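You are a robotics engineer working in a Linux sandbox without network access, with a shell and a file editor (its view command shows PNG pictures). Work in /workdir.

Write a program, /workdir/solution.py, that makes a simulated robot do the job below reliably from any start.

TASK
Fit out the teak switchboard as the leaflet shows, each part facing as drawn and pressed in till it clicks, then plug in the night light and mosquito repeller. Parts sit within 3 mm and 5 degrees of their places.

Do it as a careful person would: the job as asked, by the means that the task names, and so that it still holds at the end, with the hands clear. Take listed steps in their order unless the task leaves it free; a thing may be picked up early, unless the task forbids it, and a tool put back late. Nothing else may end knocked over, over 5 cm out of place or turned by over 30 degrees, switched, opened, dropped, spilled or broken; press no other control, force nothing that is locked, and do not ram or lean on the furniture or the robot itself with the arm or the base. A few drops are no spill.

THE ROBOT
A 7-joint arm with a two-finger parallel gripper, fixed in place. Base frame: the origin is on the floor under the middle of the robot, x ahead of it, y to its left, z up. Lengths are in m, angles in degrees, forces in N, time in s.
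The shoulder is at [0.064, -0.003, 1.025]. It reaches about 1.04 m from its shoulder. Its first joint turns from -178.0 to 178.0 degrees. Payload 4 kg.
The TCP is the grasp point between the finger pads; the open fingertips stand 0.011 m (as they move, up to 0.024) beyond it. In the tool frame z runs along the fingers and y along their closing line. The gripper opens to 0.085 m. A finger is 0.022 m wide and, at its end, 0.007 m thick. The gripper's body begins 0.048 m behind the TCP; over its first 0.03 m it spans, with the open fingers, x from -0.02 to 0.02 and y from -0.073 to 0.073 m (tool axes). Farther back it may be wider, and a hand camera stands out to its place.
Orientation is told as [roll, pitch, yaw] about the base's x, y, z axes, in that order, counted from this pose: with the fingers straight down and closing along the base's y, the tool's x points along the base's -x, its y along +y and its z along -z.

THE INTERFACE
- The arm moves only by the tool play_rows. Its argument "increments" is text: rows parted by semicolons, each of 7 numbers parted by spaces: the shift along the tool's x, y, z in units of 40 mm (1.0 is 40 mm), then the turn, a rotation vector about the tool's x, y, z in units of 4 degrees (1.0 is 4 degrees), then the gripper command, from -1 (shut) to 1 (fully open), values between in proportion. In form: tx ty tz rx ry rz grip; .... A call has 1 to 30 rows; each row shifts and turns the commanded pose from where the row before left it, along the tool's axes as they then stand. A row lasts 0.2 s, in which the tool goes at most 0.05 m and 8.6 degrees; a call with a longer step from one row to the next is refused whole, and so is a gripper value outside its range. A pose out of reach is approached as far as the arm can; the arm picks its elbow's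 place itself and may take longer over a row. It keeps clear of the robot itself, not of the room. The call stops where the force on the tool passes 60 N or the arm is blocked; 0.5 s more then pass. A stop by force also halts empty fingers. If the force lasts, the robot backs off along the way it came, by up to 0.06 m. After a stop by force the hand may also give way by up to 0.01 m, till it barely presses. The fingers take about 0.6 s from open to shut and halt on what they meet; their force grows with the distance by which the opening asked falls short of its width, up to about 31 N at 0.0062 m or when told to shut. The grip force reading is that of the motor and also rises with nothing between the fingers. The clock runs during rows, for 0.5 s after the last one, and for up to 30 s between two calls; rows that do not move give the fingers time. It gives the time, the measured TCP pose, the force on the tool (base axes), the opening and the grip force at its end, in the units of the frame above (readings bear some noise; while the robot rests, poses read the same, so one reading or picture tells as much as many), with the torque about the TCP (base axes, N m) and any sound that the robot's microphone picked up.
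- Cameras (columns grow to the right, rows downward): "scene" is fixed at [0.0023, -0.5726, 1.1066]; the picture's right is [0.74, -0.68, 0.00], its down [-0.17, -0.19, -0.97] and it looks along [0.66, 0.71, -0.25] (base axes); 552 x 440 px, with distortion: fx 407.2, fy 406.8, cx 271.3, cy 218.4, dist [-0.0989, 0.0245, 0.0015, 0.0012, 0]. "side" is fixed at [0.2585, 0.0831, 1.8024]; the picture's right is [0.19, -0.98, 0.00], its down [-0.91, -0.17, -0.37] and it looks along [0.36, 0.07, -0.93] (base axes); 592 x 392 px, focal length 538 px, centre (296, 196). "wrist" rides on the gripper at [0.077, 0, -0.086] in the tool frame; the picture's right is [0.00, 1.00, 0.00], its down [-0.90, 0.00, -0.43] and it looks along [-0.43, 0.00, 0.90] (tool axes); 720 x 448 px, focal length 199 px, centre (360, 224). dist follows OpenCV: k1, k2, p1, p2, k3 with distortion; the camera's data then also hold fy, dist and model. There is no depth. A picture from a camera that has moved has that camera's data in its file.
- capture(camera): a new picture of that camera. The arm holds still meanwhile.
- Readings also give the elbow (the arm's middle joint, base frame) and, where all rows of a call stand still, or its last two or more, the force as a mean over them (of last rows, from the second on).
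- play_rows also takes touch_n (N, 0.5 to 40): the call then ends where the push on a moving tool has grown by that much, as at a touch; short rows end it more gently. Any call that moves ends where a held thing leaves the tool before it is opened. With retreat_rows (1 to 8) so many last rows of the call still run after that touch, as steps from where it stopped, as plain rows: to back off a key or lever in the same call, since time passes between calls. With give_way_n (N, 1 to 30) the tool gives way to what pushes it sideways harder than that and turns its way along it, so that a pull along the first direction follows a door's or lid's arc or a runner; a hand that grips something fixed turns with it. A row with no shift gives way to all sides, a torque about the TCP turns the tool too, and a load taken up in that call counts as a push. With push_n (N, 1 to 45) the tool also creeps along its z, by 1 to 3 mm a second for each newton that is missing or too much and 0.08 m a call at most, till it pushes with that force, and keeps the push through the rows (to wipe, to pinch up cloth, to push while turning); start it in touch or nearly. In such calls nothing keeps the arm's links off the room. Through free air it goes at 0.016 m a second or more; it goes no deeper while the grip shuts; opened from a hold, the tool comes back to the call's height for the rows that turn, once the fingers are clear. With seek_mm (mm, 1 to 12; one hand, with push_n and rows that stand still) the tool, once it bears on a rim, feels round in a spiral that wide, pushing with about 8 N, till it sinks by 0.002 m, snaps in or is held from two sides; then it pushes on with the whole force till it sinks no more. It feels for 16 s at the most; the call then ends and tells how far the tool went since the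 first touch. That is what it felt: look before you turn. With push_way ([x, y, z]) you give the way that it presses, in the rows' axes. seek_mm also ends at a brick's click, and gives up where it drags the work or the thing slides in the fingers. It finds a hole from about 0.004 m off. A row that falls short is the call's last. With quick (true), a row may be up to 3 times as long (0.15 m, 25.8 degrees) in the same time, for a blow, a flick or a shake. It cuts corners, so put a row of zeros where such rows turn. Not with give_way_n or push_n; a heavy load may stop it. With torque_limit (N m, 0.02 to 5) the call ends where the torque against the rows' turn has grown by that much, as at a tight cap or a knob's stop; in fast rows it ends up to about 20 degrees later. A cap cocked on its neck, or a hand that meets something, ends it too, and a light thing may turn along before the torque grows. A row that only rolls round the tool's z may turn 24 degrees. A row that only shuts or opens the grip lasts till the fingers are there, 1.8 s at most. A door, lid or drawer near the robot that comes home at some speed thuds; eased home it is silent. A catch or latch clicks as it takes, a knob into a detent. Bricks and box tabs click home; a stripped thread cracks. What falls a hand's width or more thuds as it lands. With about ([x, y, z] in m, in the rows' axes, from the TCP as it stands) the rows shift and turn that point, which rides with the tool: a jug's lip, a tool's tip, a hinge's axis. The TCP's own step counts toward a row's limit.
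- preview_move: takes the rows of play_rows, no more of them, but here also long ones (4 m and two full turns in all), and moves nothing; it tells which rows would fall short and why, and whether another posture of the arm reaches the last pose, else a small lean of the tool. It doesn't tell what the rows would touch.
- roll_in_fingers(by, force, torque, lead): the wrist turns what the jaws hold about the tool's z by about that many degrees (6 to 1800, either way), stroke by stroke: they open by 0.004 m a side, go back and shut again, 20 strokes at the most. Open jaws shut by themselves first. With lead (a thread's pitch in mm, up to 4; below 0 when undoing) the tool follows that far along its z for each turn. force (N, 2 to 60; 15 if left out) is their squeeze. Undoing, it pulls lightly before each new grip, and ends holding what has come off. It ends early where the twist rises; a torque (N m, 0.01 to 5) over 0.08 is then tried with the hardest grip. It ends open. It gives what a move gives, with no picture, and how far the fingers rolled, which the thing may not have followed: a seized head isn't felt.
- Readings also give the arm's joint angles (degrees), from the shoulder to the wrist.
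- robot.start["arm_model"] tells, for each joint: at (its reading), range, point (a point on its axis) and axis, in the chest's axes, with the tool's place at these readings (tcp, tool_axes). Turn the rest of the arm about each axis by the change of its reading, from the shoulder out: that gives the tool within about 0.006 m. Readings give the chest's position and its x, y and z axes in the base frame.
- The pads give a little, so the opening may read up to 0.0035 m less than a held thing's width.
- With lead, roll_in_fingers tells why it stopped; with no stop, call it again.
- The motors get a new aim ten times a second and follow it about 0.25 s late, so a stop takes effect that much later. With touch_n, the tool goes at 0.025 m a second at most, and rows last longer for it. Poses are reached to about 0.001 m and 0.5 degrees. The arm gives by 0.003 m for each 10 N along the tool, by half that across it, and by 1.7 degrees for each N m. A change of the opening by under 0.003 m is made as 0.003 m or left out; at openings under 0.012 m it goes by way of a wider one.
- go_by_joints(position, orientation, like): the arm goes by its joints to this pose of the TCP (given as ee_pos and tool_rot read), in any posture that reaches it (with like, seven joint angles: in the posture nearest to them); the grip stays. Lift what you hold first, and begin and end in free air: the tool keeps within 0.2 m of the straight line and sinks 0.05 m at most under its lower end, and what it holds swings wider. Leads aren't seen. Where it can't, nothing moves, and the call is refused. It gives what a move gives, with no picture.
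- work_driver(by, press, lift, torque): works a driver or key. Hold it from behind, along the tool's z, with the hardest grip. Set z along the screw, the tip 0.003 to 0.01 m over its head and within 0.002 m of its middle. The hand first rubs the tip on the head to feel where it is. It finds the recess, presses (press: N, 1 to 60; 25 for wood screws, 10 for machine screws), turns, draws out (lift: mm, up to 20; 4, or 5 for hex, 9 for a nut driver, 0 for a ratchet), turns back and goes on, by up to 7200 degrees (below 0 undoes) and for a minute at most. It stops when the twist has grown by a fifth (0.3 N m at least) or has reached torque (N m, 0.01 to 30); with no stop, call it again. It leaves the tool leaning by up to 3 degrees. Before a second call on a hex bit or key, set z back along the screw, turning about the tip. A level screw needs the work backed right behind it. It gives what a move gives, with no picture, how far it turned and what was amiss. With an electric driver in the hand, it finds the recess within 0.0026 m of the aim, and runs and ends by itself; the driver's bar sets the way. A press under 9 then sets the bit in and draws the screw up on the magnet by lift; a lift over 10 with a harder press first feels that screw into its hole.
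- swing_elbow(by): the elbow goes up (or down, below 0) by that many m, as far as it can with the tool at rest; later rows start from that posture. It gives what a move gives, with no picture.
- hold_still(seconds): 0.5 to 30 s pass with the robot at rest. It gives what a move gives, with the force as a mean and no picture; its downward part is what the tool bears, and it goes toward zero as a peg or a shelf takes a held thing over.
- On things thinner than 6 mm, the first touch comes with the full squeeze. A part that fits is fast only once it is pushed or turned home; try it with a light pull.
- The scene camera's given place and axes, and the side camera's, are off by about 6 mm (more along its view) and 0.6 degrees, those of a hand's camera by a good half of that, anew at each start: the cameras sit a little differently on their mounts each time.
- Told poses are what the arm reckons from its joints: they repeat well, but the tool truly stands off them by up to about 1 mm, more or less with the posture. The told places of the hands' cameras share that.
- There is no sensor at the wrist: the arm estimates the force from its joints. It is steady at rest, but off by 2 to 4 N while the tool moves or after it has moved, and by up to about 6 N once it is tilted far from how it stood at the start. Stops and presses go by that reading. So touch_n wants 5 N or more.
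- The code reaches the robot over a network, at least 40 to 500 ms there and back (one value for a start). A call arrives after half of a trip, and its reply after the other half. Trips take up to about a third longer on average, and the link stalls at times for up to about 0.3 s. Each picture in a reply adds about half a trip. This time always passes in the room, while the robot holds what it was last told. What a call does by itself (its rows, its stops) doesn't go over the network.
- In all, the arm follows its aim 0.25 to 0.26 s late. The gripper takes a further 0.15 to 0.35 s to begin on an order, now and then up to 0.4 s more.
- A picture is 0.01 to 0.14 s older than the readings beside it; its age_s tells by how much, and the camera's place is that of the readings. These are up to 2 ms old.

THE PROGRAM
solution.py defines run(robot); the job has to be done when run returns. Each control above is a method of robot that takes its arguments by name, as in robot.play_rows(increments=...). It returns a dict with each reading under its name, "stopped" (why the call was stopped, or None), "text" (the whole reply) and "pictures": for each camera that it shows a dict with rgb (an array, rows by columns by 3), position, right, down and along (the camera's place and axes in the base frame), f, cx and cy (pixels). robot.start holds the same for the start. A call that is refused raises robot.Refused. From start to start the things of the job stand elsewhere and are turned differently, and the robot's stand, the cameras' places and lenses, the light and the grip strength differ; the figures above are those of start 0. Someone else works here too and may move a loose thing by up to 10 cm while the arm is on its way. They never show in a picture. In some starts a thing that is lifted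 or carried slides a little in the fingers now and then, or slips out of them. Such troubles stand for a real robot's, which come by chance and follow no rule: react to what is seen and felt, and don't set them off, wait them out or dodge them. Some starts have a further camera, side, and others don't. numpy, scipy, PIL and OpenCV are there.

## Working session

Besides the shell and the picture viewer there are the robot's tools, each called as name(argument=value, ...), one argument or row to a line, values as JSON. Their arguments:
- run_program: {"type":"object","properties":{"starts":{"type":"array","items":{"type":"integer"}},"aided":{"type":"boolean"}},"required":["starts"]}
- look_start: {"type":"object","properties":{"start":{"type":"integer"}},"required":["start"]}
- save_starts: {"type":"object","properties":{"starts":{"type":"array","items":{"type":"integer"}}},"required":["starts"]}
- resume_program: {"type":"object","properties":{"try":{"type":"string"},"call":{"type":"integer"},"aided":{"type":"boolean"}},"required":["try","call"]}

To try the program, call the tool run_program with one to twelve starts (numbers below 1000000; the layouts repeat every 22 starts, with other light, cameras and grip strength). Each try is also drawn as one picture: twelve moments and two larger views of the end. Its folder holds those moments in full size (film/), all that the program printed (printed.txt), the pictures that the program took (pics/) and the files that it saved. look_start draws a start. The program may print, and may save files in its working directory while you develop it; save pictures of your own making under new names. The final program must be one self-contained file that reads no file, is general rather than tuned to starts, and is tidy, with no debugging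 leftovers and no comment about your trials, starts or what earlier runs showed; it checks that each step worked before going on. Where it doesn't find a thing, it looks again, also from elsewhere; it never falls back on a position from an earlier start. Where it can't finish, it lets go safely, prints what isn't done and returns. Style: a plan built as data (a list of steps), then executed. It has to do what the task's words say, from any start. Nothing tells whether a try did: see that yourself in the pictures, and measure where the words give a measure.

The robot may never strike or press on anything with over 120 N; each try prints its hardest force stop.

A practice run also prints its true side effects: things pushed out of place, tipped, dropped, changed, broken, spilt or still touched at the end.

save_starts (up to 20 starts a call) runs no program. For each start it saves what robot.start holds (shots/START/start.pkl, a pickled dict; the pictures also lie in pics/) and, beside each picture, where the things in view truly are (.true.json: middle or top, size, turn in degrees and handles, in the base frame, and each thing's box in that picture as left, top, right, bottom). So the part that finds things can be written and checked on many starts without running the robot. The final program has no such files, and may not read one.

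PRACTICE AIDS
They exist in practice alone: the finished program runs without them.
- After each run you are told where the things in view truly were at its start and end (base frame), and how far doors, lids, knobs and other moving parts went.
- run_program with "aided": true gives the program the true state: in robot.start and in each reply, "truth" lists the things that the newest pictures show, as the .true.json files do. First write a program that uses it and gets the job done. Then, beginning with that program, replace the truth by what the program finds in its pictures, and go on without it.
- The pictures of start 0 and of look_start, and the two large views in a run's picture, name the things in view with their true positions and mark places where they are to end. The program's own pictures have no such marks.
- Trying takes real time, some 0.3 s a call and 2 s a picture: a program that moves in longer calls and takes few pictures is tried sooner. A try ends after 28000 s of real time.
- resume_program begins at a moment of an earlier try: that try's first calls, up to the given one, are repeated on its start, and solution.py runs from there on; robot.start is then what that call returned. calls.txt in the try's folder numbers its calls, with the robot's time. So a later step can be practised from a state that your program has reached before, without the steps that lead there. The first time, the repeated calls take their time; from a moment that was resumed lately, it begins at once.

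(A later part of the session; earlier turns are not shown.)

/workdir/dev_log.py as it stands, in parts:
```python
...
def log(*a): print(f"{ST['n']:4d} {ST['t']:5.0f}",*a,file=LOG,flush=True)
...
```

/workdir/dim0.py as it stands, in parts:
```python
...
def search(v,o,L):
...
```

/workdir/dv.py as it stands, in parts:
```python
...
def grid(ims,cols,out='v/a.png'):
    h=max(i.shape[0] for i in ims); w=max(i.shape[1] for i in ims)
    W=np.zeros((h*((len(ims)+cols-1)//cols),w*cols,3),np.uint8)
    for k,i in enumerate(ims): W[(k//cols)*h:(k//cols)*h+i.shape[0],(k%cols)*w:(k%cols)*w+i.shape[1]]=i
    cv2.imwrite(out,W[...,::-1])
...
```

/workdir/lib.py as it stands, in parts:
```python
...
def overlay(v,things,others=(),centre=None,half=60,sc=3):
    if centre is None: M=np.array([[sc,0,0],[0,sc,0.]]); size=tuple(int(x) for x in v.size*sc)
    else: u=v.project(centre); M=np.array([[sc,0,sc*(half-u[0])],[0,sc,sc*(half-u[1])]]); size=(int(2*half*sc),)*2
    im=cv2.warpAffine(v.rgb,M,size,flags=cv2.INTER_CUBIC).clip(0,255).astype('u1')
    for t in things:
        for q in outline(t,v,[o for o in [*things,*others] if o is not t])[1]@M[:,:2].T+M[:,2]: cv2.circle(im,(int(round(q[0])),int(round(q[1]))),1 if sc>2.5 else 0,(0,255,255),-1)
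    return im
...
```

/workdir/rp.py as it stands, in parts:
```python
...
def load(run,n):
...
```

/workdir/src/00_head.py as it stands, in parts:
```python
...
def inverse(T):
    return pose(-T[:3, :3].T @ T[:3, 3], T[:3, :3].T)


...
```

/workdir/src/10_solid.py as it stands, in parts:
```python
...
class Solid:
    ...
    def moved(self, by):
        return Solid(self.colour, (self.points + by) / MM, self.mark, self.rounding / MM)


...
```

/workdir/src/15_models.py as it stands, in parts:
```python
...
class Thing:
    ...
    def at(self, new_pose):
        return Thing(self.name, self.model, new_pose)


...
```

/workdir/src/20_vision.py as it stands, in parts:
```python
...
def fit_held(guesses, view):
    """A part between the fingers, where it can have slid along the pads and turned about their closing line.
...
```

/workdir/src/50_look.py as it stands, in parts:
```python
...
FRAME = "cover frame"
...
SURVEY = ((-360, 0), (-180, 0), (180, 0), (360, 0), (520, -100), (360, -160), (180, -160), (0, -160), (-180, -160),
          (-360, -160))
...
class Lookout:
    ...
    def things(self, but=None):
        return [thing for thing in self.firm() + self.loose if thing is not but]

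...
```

```bash
cd /workdir && cp -r src bak/src_0330 && for s in 33 26; do echo == $s; awk '/FITTED three-pin/{p=1} p' runs/016_start$s/log.txt | grep -v "board True" | cut -c1-160 | head -72; done
```

```text
== 33
 465  1050 FITTED three-pin socket ERR [ 0.4  0.7 -0.4] tilt 0.0/0 yaw -90.0/-90.0 real 816 cpu 196 pics 113
 471  1058 inspect cover frame [   1. -130.  -31.] moved [1.2 0.8] ERR [ 0.3 -0.5 -1. ] tilt 0.5/0 yaw 90.1/-90.0 True
 471  1058 plan 1.8 w 59 c 0.9 y [ 0. -1.  0.] 1 > 0 final [0. 0. 0.] ptilt 0
 477  1072 picked 58.9 refit [ 0.6  0.2  0.1  0.5  0.3 -0.1] short [ 0.2  0.  -0.6]
 482  1084     held d [ 1.2 -0.1  6.7] [ 0.2  4.9 -0. ] true d [0.5 0.2 5.8] sh 0.86 ERR [ 0.2 -0.7 -0.9] tilt 5.0/6 yaw -89.7/90.0
 484  1086     held d [-0.6 -0.   6.8] [-0.1  5.  -0.1] true d [ 0.6 -0.5  6.2] sh 0.86 ERR [-0.4  1.3 -0.5] tilt 0.2/1 yaw -90.1/90.0
 488  1094     held d [-1.9 -0.1  7. ] [ 0.3  5.  -0. ] true d [ 1.1 -0.4  5.8] sh 0.87 ERR [-0.3  3.1 -0.9] tilt 0.6/1 yaw -89.7/90.0
 490  1096     held d [-3.2 -0.   7. ] [ 0.   5.  -0.1] true d [ 0.4 -0.6  6.3] sh 0.85 ERR [-0.5  3.7 -0.4] tilt 0.1/0 yaw -90.1/90.0
 494  1107       off [0. 0. 0.] 0.0
 494  1107       off [-0.   0.1  5.5] 0.2
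 497  1112 let go [-0.   0.6  5.   0.3  0.2 -0.1] False
 502  1120 touch 9.4
 506  1127 touch 10.1
 506  1127 TROUBLE the cover frame is not home
 511  1134 inspect cover frame [ 3.  1. 13.] moved [3.2 3. ] ERR [ 0.2  1.3 -1.6] tilt 3.2/3 yaw -90.1/90.0 True
 511  1134       off [2.6 1.1 6.8] 3.2
 516  1143 touch 9.0
 520  1151 touch -4.0
 520  1151 TROUBLE the cover frame is not home
 525  1157 inspect cover frame [ 5.  1. 13.] moved [2.1 0.6] ERR [-0.3 -0.6 -1.1] tilt 3.5/3 yaw -89.6/90.0 True
 525  1157       off [4.6 0.5 7.4] 3.5
 525  1157 plan 1.8 w 59 c 0.9 y [ 0. -1.  0.] 3 > 0 final [0. 0. 0.] ptilt 0
 531  1168 picked 58.5 refit [-0.9  0.  -0.1 -0.4 -0.3 -0.2] short [0.1 0.  0.4]
 534  1170     held d [ 0.7 -0.1 -0.3] [-0.  -0.1  0. ] true d [ 0.6 -0.  -1. ] sh 0.82 ERR [ 0.1 -0.  -0.7] tilt 0.4/0 yaw -89.8/90.0
 538  1178     held d [ 0.6 -0.1 -0.6] [ 0.2 -0.1  0. ] true d [ 0.5  0.1 -1.7] sh 0.81 ERR [ 0.2 -0.1 -1.1] tilt 0.5/0 yaw -89.8/90.0
 540  1180     held d [ 0.7 -0.1 -0.6] [ 0.1 -0.1  0. ] true d [ 0.7 -0.4 -1.1] sh 0.82 ERR [-0.3  0.  -0.5] tilt 0.3/1 yaw -90.3/90.0
 542  1184     held d [ 0.6 -0.1 -0.6] [ 0.2 -0.1  0. ] true d [ 0.2  0.1 -1.9] sh 0.82 ERR [ 0.3 -0.4 -1.4] tilt 0.1/1 yaw -89.9/90.0
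 543  1187       off [ 0. -0.  0.] 0.0
 543  1187       off [0.  0.1 0.7] 0.5
 544  1189   heard snap
 546  1192 let go [ 0.6 -0.2 -0.5  0.3  0.2  0.2] True
 546  1192       off [ 0.6 -0.2 -0.5] 0.4
 552  1204 touch 1.0
 556  1212 touch 0.5
 564  1228 touch 0.3
 565  1228       off [-0.1  0.2  0.1] 0.7
 565  1228 FITTED cover frame ERR [ 0.2  0.4 -0.4] tilt 0.0/0 yaw -89.9/90.0 real 929 cpu 202 pics 130
 574  1245     lead inf share 0.83
 574  1245 inspect regulator cap [ 400. -135.  -36.] moved [11.2 72.7] ERR [ 0.3  0.4 -1. ] tilt 0.7/0 yaw -28.3/-177.0 True
 574  1245 plan 6.3 w 26 c 2.8 y [ 0. -1.  0.] 1 > 0 final [0. 0. 0.] ptilt 0
 580  1260 picked 25.8 refit [-0.1 -0.  -0.  -0.2  0.6  0.4] short [ 0.   0.  -0.1]
 582  1264     held d [-1.8 -0.1  2.4] [ 0.1 -3.6  0.1] true d [ 0.7 -0.1 -2.1] sh 0.95 ERR [-0.   2.5 -4.6] tilt 3.5/0 yaw -89.7/120.0
 585  1269     held d [-1.7 -0.1  2.4] [-0.  -2.9 -0. ] true d [-0.3 -0.6 -1.5] sh 0.99 ERR [-0.5  1.1 -4. ] tilt 1.0/4 yaw -90.0/119.0
 586  1272       off [0. 0. 0.] 0.0
 586  1272       off [-1.4  0.2 -2. ] 0.3
 587  1275   heard snap
 589  1278 let go [-13.4  -0.1  10.1   0.1   0.8   0.3] True
 589  1278       off [-1.4 -0.1 -5.9] 0.9
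 590  1278       off [-1.9  0.2 -5.6] 1.9
 590  1278 TROUBLE the regulator cap does not sit right
 597  1290     lead inf share 0.67
 597  1290 inspect regulator cap [-12.   0.  23.] moved [  4.  103.5] ERR [ 0.4  0.1 -2.7] tilt 0.3/0 yaw 13.8/118.0 True
 597  1290       off [ 0.3  0.  -2.3] 13.7
 597  1290 plan 6.7 w 26 c 3.2 y [ 1. -0.  0.] 0 > 0 final [0. 0. 0.] ptilt 0
 603  1303   heard pop
 603  1303 picked 25.8 refit [  0.1   0.    1.2  -0.3  -0.4 -11.4] short [-0.4  0.  -0.6]
 605  1308     held d [-1.4 -0.3  1.5] [-1.  -0.   0.1] true d [ 0.6  0.1 -2.6] sh 0.74 ERR [-2.1  0.4 -4.1] tilt 1.3/2 yaw -89.8/25.0
 609  1316     held d [-1.  -0.2  1.3] [-0.4 -5.1  0. ] true d [-0.2  0.2 -1.8] sh 0.78 ERR [-0.8  0.5 -3.1] tilt 5.0/2 yaw -89.8/25.0
 613  1322     held d [-2.3 -0.   1.6] [-0.1 -2.2 -0. ] true d [-0.   0.6 -1.9] sh 0.81 ERR [-1.9  0.7 -3.7] tilt 3.0/0 yaw -89.6/24.0
 616  1327     held d [-1.9  0.   1.2] [ 0.1 -1.9  0.2] true d [-0.2  0.6 -2.8] sh 0.81 ERR [-1.6  0.6 -4.1] tilt 0.6/1 yaw -90.1/24.0
 617  1329       off [0. 0. 0.] 0.0
 617  1329       off [ 2.5 -0.5 16.4] 0.5
 619  1330     held d [-1.9 -0.1  0.4] [ 0.4 -2.2  0.3] true d [ 0.2  0.8 -3.8] sh 0.76 ERR [-2.   0.9 -4.2] tilt 1.0/0 yaw -90.2/24.0
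 623  1338     held d [-2.3 -0.2  0.7] [-0.2 -2.5  0.1] true d [ 0.4  0.8 -3.6] sh 0.76 ERR [-2.6  1.  -4.4] tilt 0.7/1 yaw -89.8/24.0
 625  1340     held d [-2.2 -0.   0.5] [ 0.5 -1.7  0.2] true d [-0.2  0.4 -3.7] sh 0.84 ERR [-1.9  0.5 -4.3] tilt 1.1/1 yaw -89.9/24.0
 626  1343       off [0. 0. 0.] 0.0
 626  1343       off [-0.1 -0.3 16.8] 0.9
 628  1344     held d [-1.7 -0.2  0.1] [ 0.  -3.9 -0.1] true d [ 0.3  0.6 -3. ] sh 0.75 ERR [-1.9  0.7 -3.1] tilt 1.5/0 yaw -89.5/24.0
 632  1351     held d [-2.2 -0.1  0.4] [ 0.1 -2.4  0.2] true d [-0.   0.5 -2.8] sh 0.77 ERR [-1.9  0.6 -3.3] tilt 1.7/0 yaw -90.1/23.0
 633  1353       off [1.5 0.  0. ] 0.0
 633  1353       off [ 0.8  0.3 17.2] 1.1
 635  1354     held d [-2.4 -0.   0.5] [ 0.  -0.9  0.2] true d [-0.4 -0.3 -3. ] sh 0.81 ERR [-1.7 -0.2 -3.6] tilt 3.2/0 yaw -90.2/23.0
== 26
 496  1158 FITTED three-pin socket ERR [ 0.4  0.4 -0. ] tilt 0.0/0 yaw -89.9/-90.0 real 877 cpu 192 pics 112
 502  1166 inspect cover frame [  -2. -129.  -32.] moved [3.1 1.2] ERR [ 1.4  2.3 -1.6] tilt 0.9/0 yaw 89.8/-90.0 True
 502  1166 plan 1.8 w 59 c 0.9 y [ 0. -1.  0.] 1 > 0 final [-0.  0.  0.] ptilt 0
 509  1186 picked 58.3 refit [-0.9  0.6  0.7  0.1 -0.3  0.3] short [-0.5  0.  -0.2]
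 514  1198     held d [-1.1  0.  -0.3] [ 0.6 -0.2  0.1] true d [-1.6  0.6 -0.7] sh 0.85 ERR [ 0.6 -0.5 -0.3] tilt 0.8/1 yaw -89.9/90.0
 516  1201     held d [-1.1 -0.  -0.5] [ 0.5 -0.2  0.1] true d [-1.   0.4 -0.8] sh 0.85 ERR [ 0.4  0.1 -0.3] tilt 0.4/0 yaw -89.9/90.0
 517  1205       off [0. 0. 1.] 0.0
 517  1205       off [-0.3  0.3  1. ] 0.4
 519  1208 let go [-0.3  0.3  1.  -0.1  0.3  0.1] False
 525  1222   heard snap
 526  1223 touch 1.1
 532  1236 touch 0.3
 538  1251 touch -0.6
 539  1251       off [ 0.1 -0.2  0.3] 0.7
 539  1251 FITTED cover frame ERR [ 0.4 -0.  -0. ] tilt 0.0/0 yaw -89.6/91.0 real 930 cpu 194 pics 118
 548  1269     lead inf share 0.8
 548  1269 inspect regulator cap [418. -83. -35.] moved [ 17.9 179.8] ERR [ 0.3  0.  -0.3] tilt 1.2/0 yaw -29.3/-50.0 True
 548  1269 plan 6.3 w 26 c 2.8 y [ 1. -0.  0.] 1 > 0 final [0. 0. 0.] ptilt 0
 554  1282 picked 25.5 refit [ 0.1 -0.1  0.  -0.5  0.1  0. ] short [-0.4  0.   0.1]
 558  1288     held d [ 4.6  0.1 -5.5] [ -0.2 -20.7   0. ] true d [ 0.  -0.1 -0.7] sh 0.89 ERR [ 4.6 -0.1  4.9] tilt 20.6/2 yaw -89.6/-110.0
 558  1288 TROUBLE the regulator cap has shifted too far in the fingers
 561  1298     held d [ 4.2  0.  -4.8] [ -0.4 -20.5   0.1] true d [ 0.5 -0.1 -0.7] sh 0.88 ERR [1.1 1.9 5. ] tilt 1.4/21 yaw -29.4/-49.0
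 564  1304 let go [417.9 -84.8 -34.4  -0.8  -1.2  60.2] False
 576  1329     lead inf share 0.82
 576  1329 inspect regulator cap [417. -81. -35.] moved [10.2  1.4] ERR [-0.1 -0.1 -0.4] tilt 0.2/0 yaw -29.2/-52.0 True
 576  1329 plan 6.2 w 26 c 2.8 y [ 0. -1.  0.] 0 > 0 final [0. 0. 0.] ptilt 0
 582  1343 picked 25.5 refit [-0.1  0.   0.  -0.3  0.3 -0.9] short [-0.1  0.   0. ]
 585  1348     held d [-2.   0.1  2.2] [ 0.6 -2.   0.2] true d [ 0.5  0.2 -0.9] sh 0.97 ERR [ 0.   2.5 -3.1] tilt 2.1/1 yaw -89.5/-110.0
 587  1351     held d [-2.1  0.   2.3] [ 0.5 -0.9  0. ] true d [ 0.3 -0.3 -0.7] sh 0.93 ERR [-0.4  2.3 -3.1] tilt 1.2/2 yaw -89.6/-110.0
 588  1354   heard snap
 588  1354       off [0. 0. 0.] 0.0
 588  1354       off [-1.3  0.   1.7] 0.2
 591  1360 let go [-13.6   0.4  10.6   0.3   0.4   0.2] True
 591  1360       off [-1.6  0.4 -5.4] 0.5
 592  1360       off [-1.5  0.2 -3.6] 3.2
 592  1360 TROUBLE the regulator cap does not sit right
 599  1376     lead inf share 0.8
 599  1376 inspect regulator cap [-11.  -2.  25.] moved [ 6.2 98. ] ERR [-0.2 -0.4  0.4] tilt 0.4/0 yaw 8.7/-109.0 True
 599  1376       off [0.1 0.1 0.5] 8.2
 599  1376 plan 5.7 w 26 c 2.8 y [ 1. -0.  0.] 0 > 0 final [0. 0. 0.] ptilt 0
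 605  1390   heard pop
 605  1390 picked 26.0 refit [-0.  -0.1 -0.  -0.5  0.1  6.3] short [ 0.1  0.  -0.3]
 607  1395     held d [-0.9 -0.   1.4] [1.4 9.1 0. ] true d [ 0.5 -0.1 -0.4] sh 0.9 ERR [-1.4 -0.1 -1.8] tilt 9.6/12 yaw -89.3/151.0
 611  1403     held d [-1.3  0.3 -0. ] [ 1.4 28.   0.1] true d [-0.2  0.3 -2. ] sh 0.87 ERR [-1.3  0.  -1.8] tilt 19.8/22 yaw -89.6/157.0
 611  1403     board False [ 0.7 -3.2  0.7]
 611  1403 TROUBLE the switchboard is not where it was
 615  1412     held d [ 6.  -0.5  2.8] [-0.4  2.4 -0.1] true d [ 1.7  1.  -6.3] sh 0.2 ERR [  0.8   1.  -10.1] tilt 25.3/71 yaw -149.7/73.0
 618  1417 let go [-202.2 -132.5  -23.8  -23.8   12.1  -59.6] True
 639  1450     board False [ 0.7 -3.2  0.7]
 639  1450 TROUBLE the switchboard is out of sight
 659  1485     board False [ 0.7 -3.2  0.7]
 659  1485 TROUBLE the switchboard is out of sight
 679  1521     board False [ 0.7 -3.2  0.7]
 679  1521 TROUBLE the switchboard is out of sight
 699  1556     board False [ 0.7 -3.2  0.7]
 699  1556 TROUBLE the switchboard is out of sight
 719  1592     board False [ 0.7 -3.2  0.7]
 719  1592 TROUBLE the switchboard is out of sight
 739  1630     board False [ 0.7 -3.2  0.7]
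 739  1630 TROUBLE the switchboard is out of sight
 760  1668     board False [ 0.7 -3.2  0.7]
 760  1668 TROUBLE the switchboard is out of sight
 780  1707     board False [ 0.7 -3.2  0.7]
 780  1707 TROUBLE the switchboard is out of sight
 800  1746     board False [ 0.7 -3.2  0.7]
 800  1746 TROUBLE the switchboard is out of sight
 820  1785     board False [ 0.7 -3.2  0.7]
 820  1785 TROUBLE the switchboard is out of sight
 840  1825     board False [ 0.7 -3.2  0.7]
 840  1825 TROUBLE the switchboard is out of sight
 840  1825 TROUBLE the regulator cap could not be fitted
 841  1831 END real 1293 cpu 250 pics 248
```

```bash
cd /workdir
cat > ana.py <<'E'
import re,sys,numpy as np,collections
np.set_printoptions(suppress=True,precision=1,linewidth=200)
for run in sys.argv[1:]:
    print('==',run); name=''; D=[]; out=''
    for l in open(f'runs/{run}/log.txt'):
        w=l[11:].strip(); arr=[np.array(x.split(),float) for x in re.findall(r'\[([-\d. e]+)\]',w)]
        if w.startswith('inspect'): name=w[8:w.index('[')-1]
        if w.startswith('held') and len(arr)>2: D.append((arr[0],arr[1],arr[2],float(re.search(r'sh ([-\d.]+)',w)[1])))
        if w.startswith('plan'): out+=' |'+re.sub(r'.*\] (\d+) > (\d+) (\w)\w+.*',r'\1>\2\3',w)
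        if w.startswith('let go') and D:
            d,r,t,s=D[-1]; out+=f' n{len(D)} d{d[[0,2]]}r{r[1]:.0f} e{(d-t)[[0,2]]} s{s}'; D=[]
            if out.split('|')[-1].split()[0][-1]=='f': out+=f' y{arr[0][1]} z{arr[0][2]}'
        if w.startswith('touch'): out+=' t'+w.split()[1]
        if w.startswith('heard'): out+=' '+w.split()[1].upper()
        if w.startswith(('TROUBLE','REFUSED','STOP')): out+=' !'+w[:50]+'!'
        if w.startswith('survey'): out+=' SURVEY'
        if w.startswith(('FITTED','END','bearings')): print(l[:4],name[:7],out[:420],w if not w.startswith('FIT') else ''); out=''
E
python3 ana.py 016_start33 016_start26 016_start22
```

```text
== 016_start33
  42   t0.2 bearings [ 1.3  4.1  5.4 -0.5 -0.2  0.1] [616.8 140.3 790.3]  bench [-0.2  0.3  0.2  0.   0.  -0. ] 13
 105 rocker  |10>10s n1 d[-0.6  1.7]r2 e[-1.8  1.4] s0.94 |58>30f n2 d[-1.9  2.2]r-3 e[-0.8  1. ] s0.85 y0.1 z6.5 SNAP t-2.1 
 141 rocker  |57>40f !REFUSED go_by_joints it found no way there; nothin! n2 d[-0.2  1.2]r-1 e[-0.5  1.5] s0.94 y0.0 z7.3 SNAP t1.1 
 205 rocker  |3>0s n1 d[-0.9  1.2]r-0 e[-0.5  1.6] s0.89 |55>30f n4 d[-1.5  1.9]r-2 e[-1.1  1.3] s0.74 y0.0 z6.1 SNAP t1.0 
 233 rocker  |0>0f SNAP n2 d[ 0.1 -0.3]r-1 e[-0.1  0.8] s0.83 y-0.2 z0.2 
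 332 fuse mo  |23>60s n1 d[-0.9  0.8]r-1 e[0.  1.8] s0.9 |2>0f !STOP play_rows stopped in row 13: the held thing l! !TROUBLE the arm was stopped: stopped in row 13: th! !TROUBLE the fuse module slipped out of the fingers! SURVEY |1>0f SNAP n2 d[-0.4  1. ]r-2 e[-0.8  1. ] s0.84 y0.1 z-1.2 
 367 indicat  |1>0f SNAP n3 d[-1.1  1.6]r0 e[-1.1  2.3] s0.94 y0.2 z-5.6 
 405 fan reg  |1>0f n3 d[ 0.6 -0.4]r1 e[0.1 0.2] s0.87 y-0.1 z5.8 SNAP t0.7 
 433 two-pin  |1>0f SNAP n2 d[0.3 0. ]r-1 e[-0.3 -0.1] s0.88 y0.2 z-0.0 
 465 three-p  |0>0f n2 d[ 0.6 -0.6]r-1 e[-0.4 -0.5] s0.91 y-0.3 z5.0 SNAP t-0.4 
 565 cover f  |1>0f n4 d[-3.2  7. ]r5 e[-3.6  0.7] s0.85 y0.6 z5.0 t9.4 t10.1 !TROUBLE the cover frame is not home! t9.0 t-4.0 !TROUBLE the cover frame is not home! |3>0f SNAP n4 d[ 0.6 -0.6]r-0 e[0.4 1.3] s0.82 y-0.2 z-0.5 t1.0 t0.5 t0.3 
 952 regulat  |1>0f SNAP n2 d[-1.7  2.4]r-3 e[-1.4  3.9] s0.99 y-0.1 z10.1 !TROUBLE the regulator cap does not sit right! |0>0f POP !TROUBLE the regulator cap does not go in! POP n23 d[-1.8 -1.7]r-2 e[-1.8  3.8] s0.92 y-107.2 z33.8 |0>0f !TROUBLE the switchboard is not where it was! n2 d[ 3.2 -3.9]r-19 e[ 3.2 -2.6] s0.87 y-105.9 z43.7 !TROUBLE the switchboard is out of sight! !TROUBLE the switchboard is out of sight! !TROUBLE the END real 1453 cpu 276 pics 280
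== 016_start26
  43   t-0.1 bearings [-1.8 -1.3  5.1 -0.1 -0.1  0. ] [667.2  90.1 790.9]  bench [-0.2  0.2  0.   0.   0.  -0. ] 14
 104 rocker  |14>10s n1 d[-0.3  0.1]r7 e[-1.  -0.2] s0.79 |59>30f n2 d[0.2 0.3]r0 e[-1.4  0.1] s0.9 y0.1 z6.9 SNAP t0.2 
 163 rocker  |11>10s n1 d[-0.7  0.6]r4 e[-1.3  0.5] s0.95 |59>30f n3 d[-0.3  0.2]r-1 e[-1.1  0.6] s0.9 y0.3 z7.0 SNAP t0.4 
 236 rocker  |12>10s n1 d[-0.6  0.8]r-1 e[-0.4  0.3] s0.97 |59>30f !REFUSED go_by_joints it found no way there; nothin! n6 d[0.2 1.8]r-1 e[-0.7  0.5] s0.81 y-0.2 z6.7 SNAP t1.3 
 286 rocker  |39>50s n1 d[-1.  1.]r-1 e[-0.3  1.5] s0.98 |1>0f SNAP n2 d[-0.7  0.9]r-0 e[-1.   0.2] s0.88 y-0.1 z-0.3 
 330 fuse mo  |44>40f n3 d[-0.4  0.9]r1 e[-1.6  0.3] s0.85 y0.7 z11.8 SNAP t0.4 
 396 indicat  |34>50s n1 d[-0.4  3.1]r3 e[-1.4  2.3] s0.86 |1>0f SNAP n4 d[-1.   1.5]r-2 e[-1.6  1.6] s0.88 y0.1 z-1.6 
 430 fan reg  |0>0f SNAP n2 d[-0.2 -0. ]r-1 e[ 0.2 -0.1] s0.91 y-0.0 z0.2 
 465 two-pin  |42>40f n2 d[-0.   0.6]r2 e[1.1 0.6] s0.99 y-0.2 z12.3 SNAP t0.4 
 496 three-p  |1>0f SNAP n2 d[ 0.2 -0.7]r-1 e[ 0.1 -1.3] s0.99 y0.0 z0.8 
 539 cover f  |1>0f n2 d[-1.1 -0.5]r-0 e[-0.1  0.3] s0.85 y0.3 z1.0 SNAP t1.1 t0.3 t-0.6 
 841 regulat  |1>0f !TROUBLE the regulator cap has shifted too far in t! n2 d[ 4.2 -4.8]r-20 e[ 3.7 -4.1] s0.88 y-84.8 z-34.4 |0>0f SNAP n2 d[-2.1  2.3]r-1 e[-2.4  3. ] s0.93 y0.4 z10.6 !TROUBLE the regulator cap does not sit right! |0>0f POP !TROUBLE the switchboard is not where it was! n3 d[6.  2.8]r2 e[4.3 9.1] s0.2 y-132.5 z-23.8 !TROUBLE the switchboard is out of sight! !TROUBLE the switchboard is out of sight! !TROUBLE the  END real 1293 cpu 250 pics 248
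== 016_start22
  40   t-0.1 bearings [ 0.2 -0.6  0.9 -0.5  0.  -0.2] [717.6 140.  790.2]  bench [0.3 0.1 0.1 0.  0.  0. ] 14
 157 rocker  !TROUBLE the fuse carrier is not where it was! SURVEY |16>15s n1 d[-2.8  4.2]r-9 e[-1.8  2.2] s0.86 |50>40f n8 d[-0.2  1.2]r-2 e[-1.4  1.4] s0.87 y-0.3 z6.9 SNAP t1.3 
 219 rocker  |1>0s n1 d[-0.1 -0.5]r7 e[-0.5  1. ] s0.92 |50>40f n3 d[ 0.3 -0.1]r0 e[-0.1  1.3] s0.88 y0.1 z6.8 SNAP t0.9 
 262 rocker  |50>40f n4 d[-0.6  1.3]r-2 e[-1.2  1.7] s0.95 y0.2 z7.0 SNAP t1.0 
 292 rocker  |1>0f SNAP n2 d[-0.9  0.8]r-0 e[-0.6  2. ] s0.88 y0.1 z-0.9 
 403 fuse mo  |17>15s THUD !STOP play_rows stopped in row 2: the held thing le! !TROUBLE the arm was stopped: stopped in row 2: the! !TROUBLE the fuse module slipped out of the fingers! SURVEY |41>46s n1 d[0.9 0.7]r2 e[-0.6  0.7] s0.91 |10>10f n2 d[-0.6  0.2]r-1 e[-1.6  1.7] s0.9 y1.4 z4.6 SNAP t0.5 
 468 indicat  |5>10s n1 d[0.1 0.4]r-0 e[0.6 2.2] s0.9 |45>40f n4 d[-3.1  2.8]r-2 e[-0.4  1.6] s0.95 y-0.1 z10.9 SNAP t0.6 
 501 fan reg  |10>10f n2 d[-0.3  0.1]r-1 e[-1.1  1.6] s0.87 y0.2 z4.2 SNAP t0.8 
 541 two-pin  |44>40f n4 d[-2.4  3.3]r1 e[0.6 1.1] s0.95 y-0.1 z6.9 SNAP t0.3 
 604 three-p  |18>60s n1 d[-1.7  4.8]r9 e[-1.7  6.2] s0.86 |1>0f n2 d[-0.2 -0.9]r-3 e[ 0.1 -0.2] s0.93 y-0.2 z5.6 SNAP t0.1 
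 653 cover f  |1>0f SNAP n2 d[ 0.6 -0.3]r-2 e[0.7 0.6] s0.8 y0.2 z-1.0 t1.3 t1.4 t1.2 
 687 regulat  |0>0f n2 d[ 0.4 -1. ]r-4 e[0.4 1.9] s0.91 y0.5 z16.0 SNAP t0.9 
 769 regulat  !TROUBLE there is no room to take a close look! !TROUBLE there is no room to take a close look! !TROUBLE there is no room to take a close look! SURVEY !TROUBLE there is no room to take a close look! !TROUBLE there is no room to take a close look! !TROUBLE there is no room to take a close look! SURVEY !TROUBLE there is no room to take a close look! !TROUBLE there is no room to take a close look! !TROUBLE there is no  END real 1206 cpu 235 pics 198
```

```bash
cd /workdir && cat > t23.py <<'E'
from rp import *
ims=[]
for a in sys.argv[1:]:
    if '_' in a: run=a; continue
    L,v=load(run,int(a))
    th=L.held.at(v.tool@L.held.pose) if L.held else L.loose[0]
    if L.held:
        th,sh=fit_held([th.at(v.tool@inverse(L.grasp[0])),th],v); v.hand=[]; print(a,round(sh,2))
    if th.name==FRAME: ims.append(overlay(v,[th],[],th.middle*0+v.tool[:3,3]+0.07*v.tool[:3,0],200,1.24))
    else: ims.append(overlay(v,[th],[] if L.held else L.things(th),th.middle,62,4))
dv.grid(ims,3)
E
python3 t23.py 016_start33 482 490 582 016_start26 516 558 585
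```

```text
482 0.86
490 0.85
582 0.95
516 0.85
558 0.89
585 0.97
```

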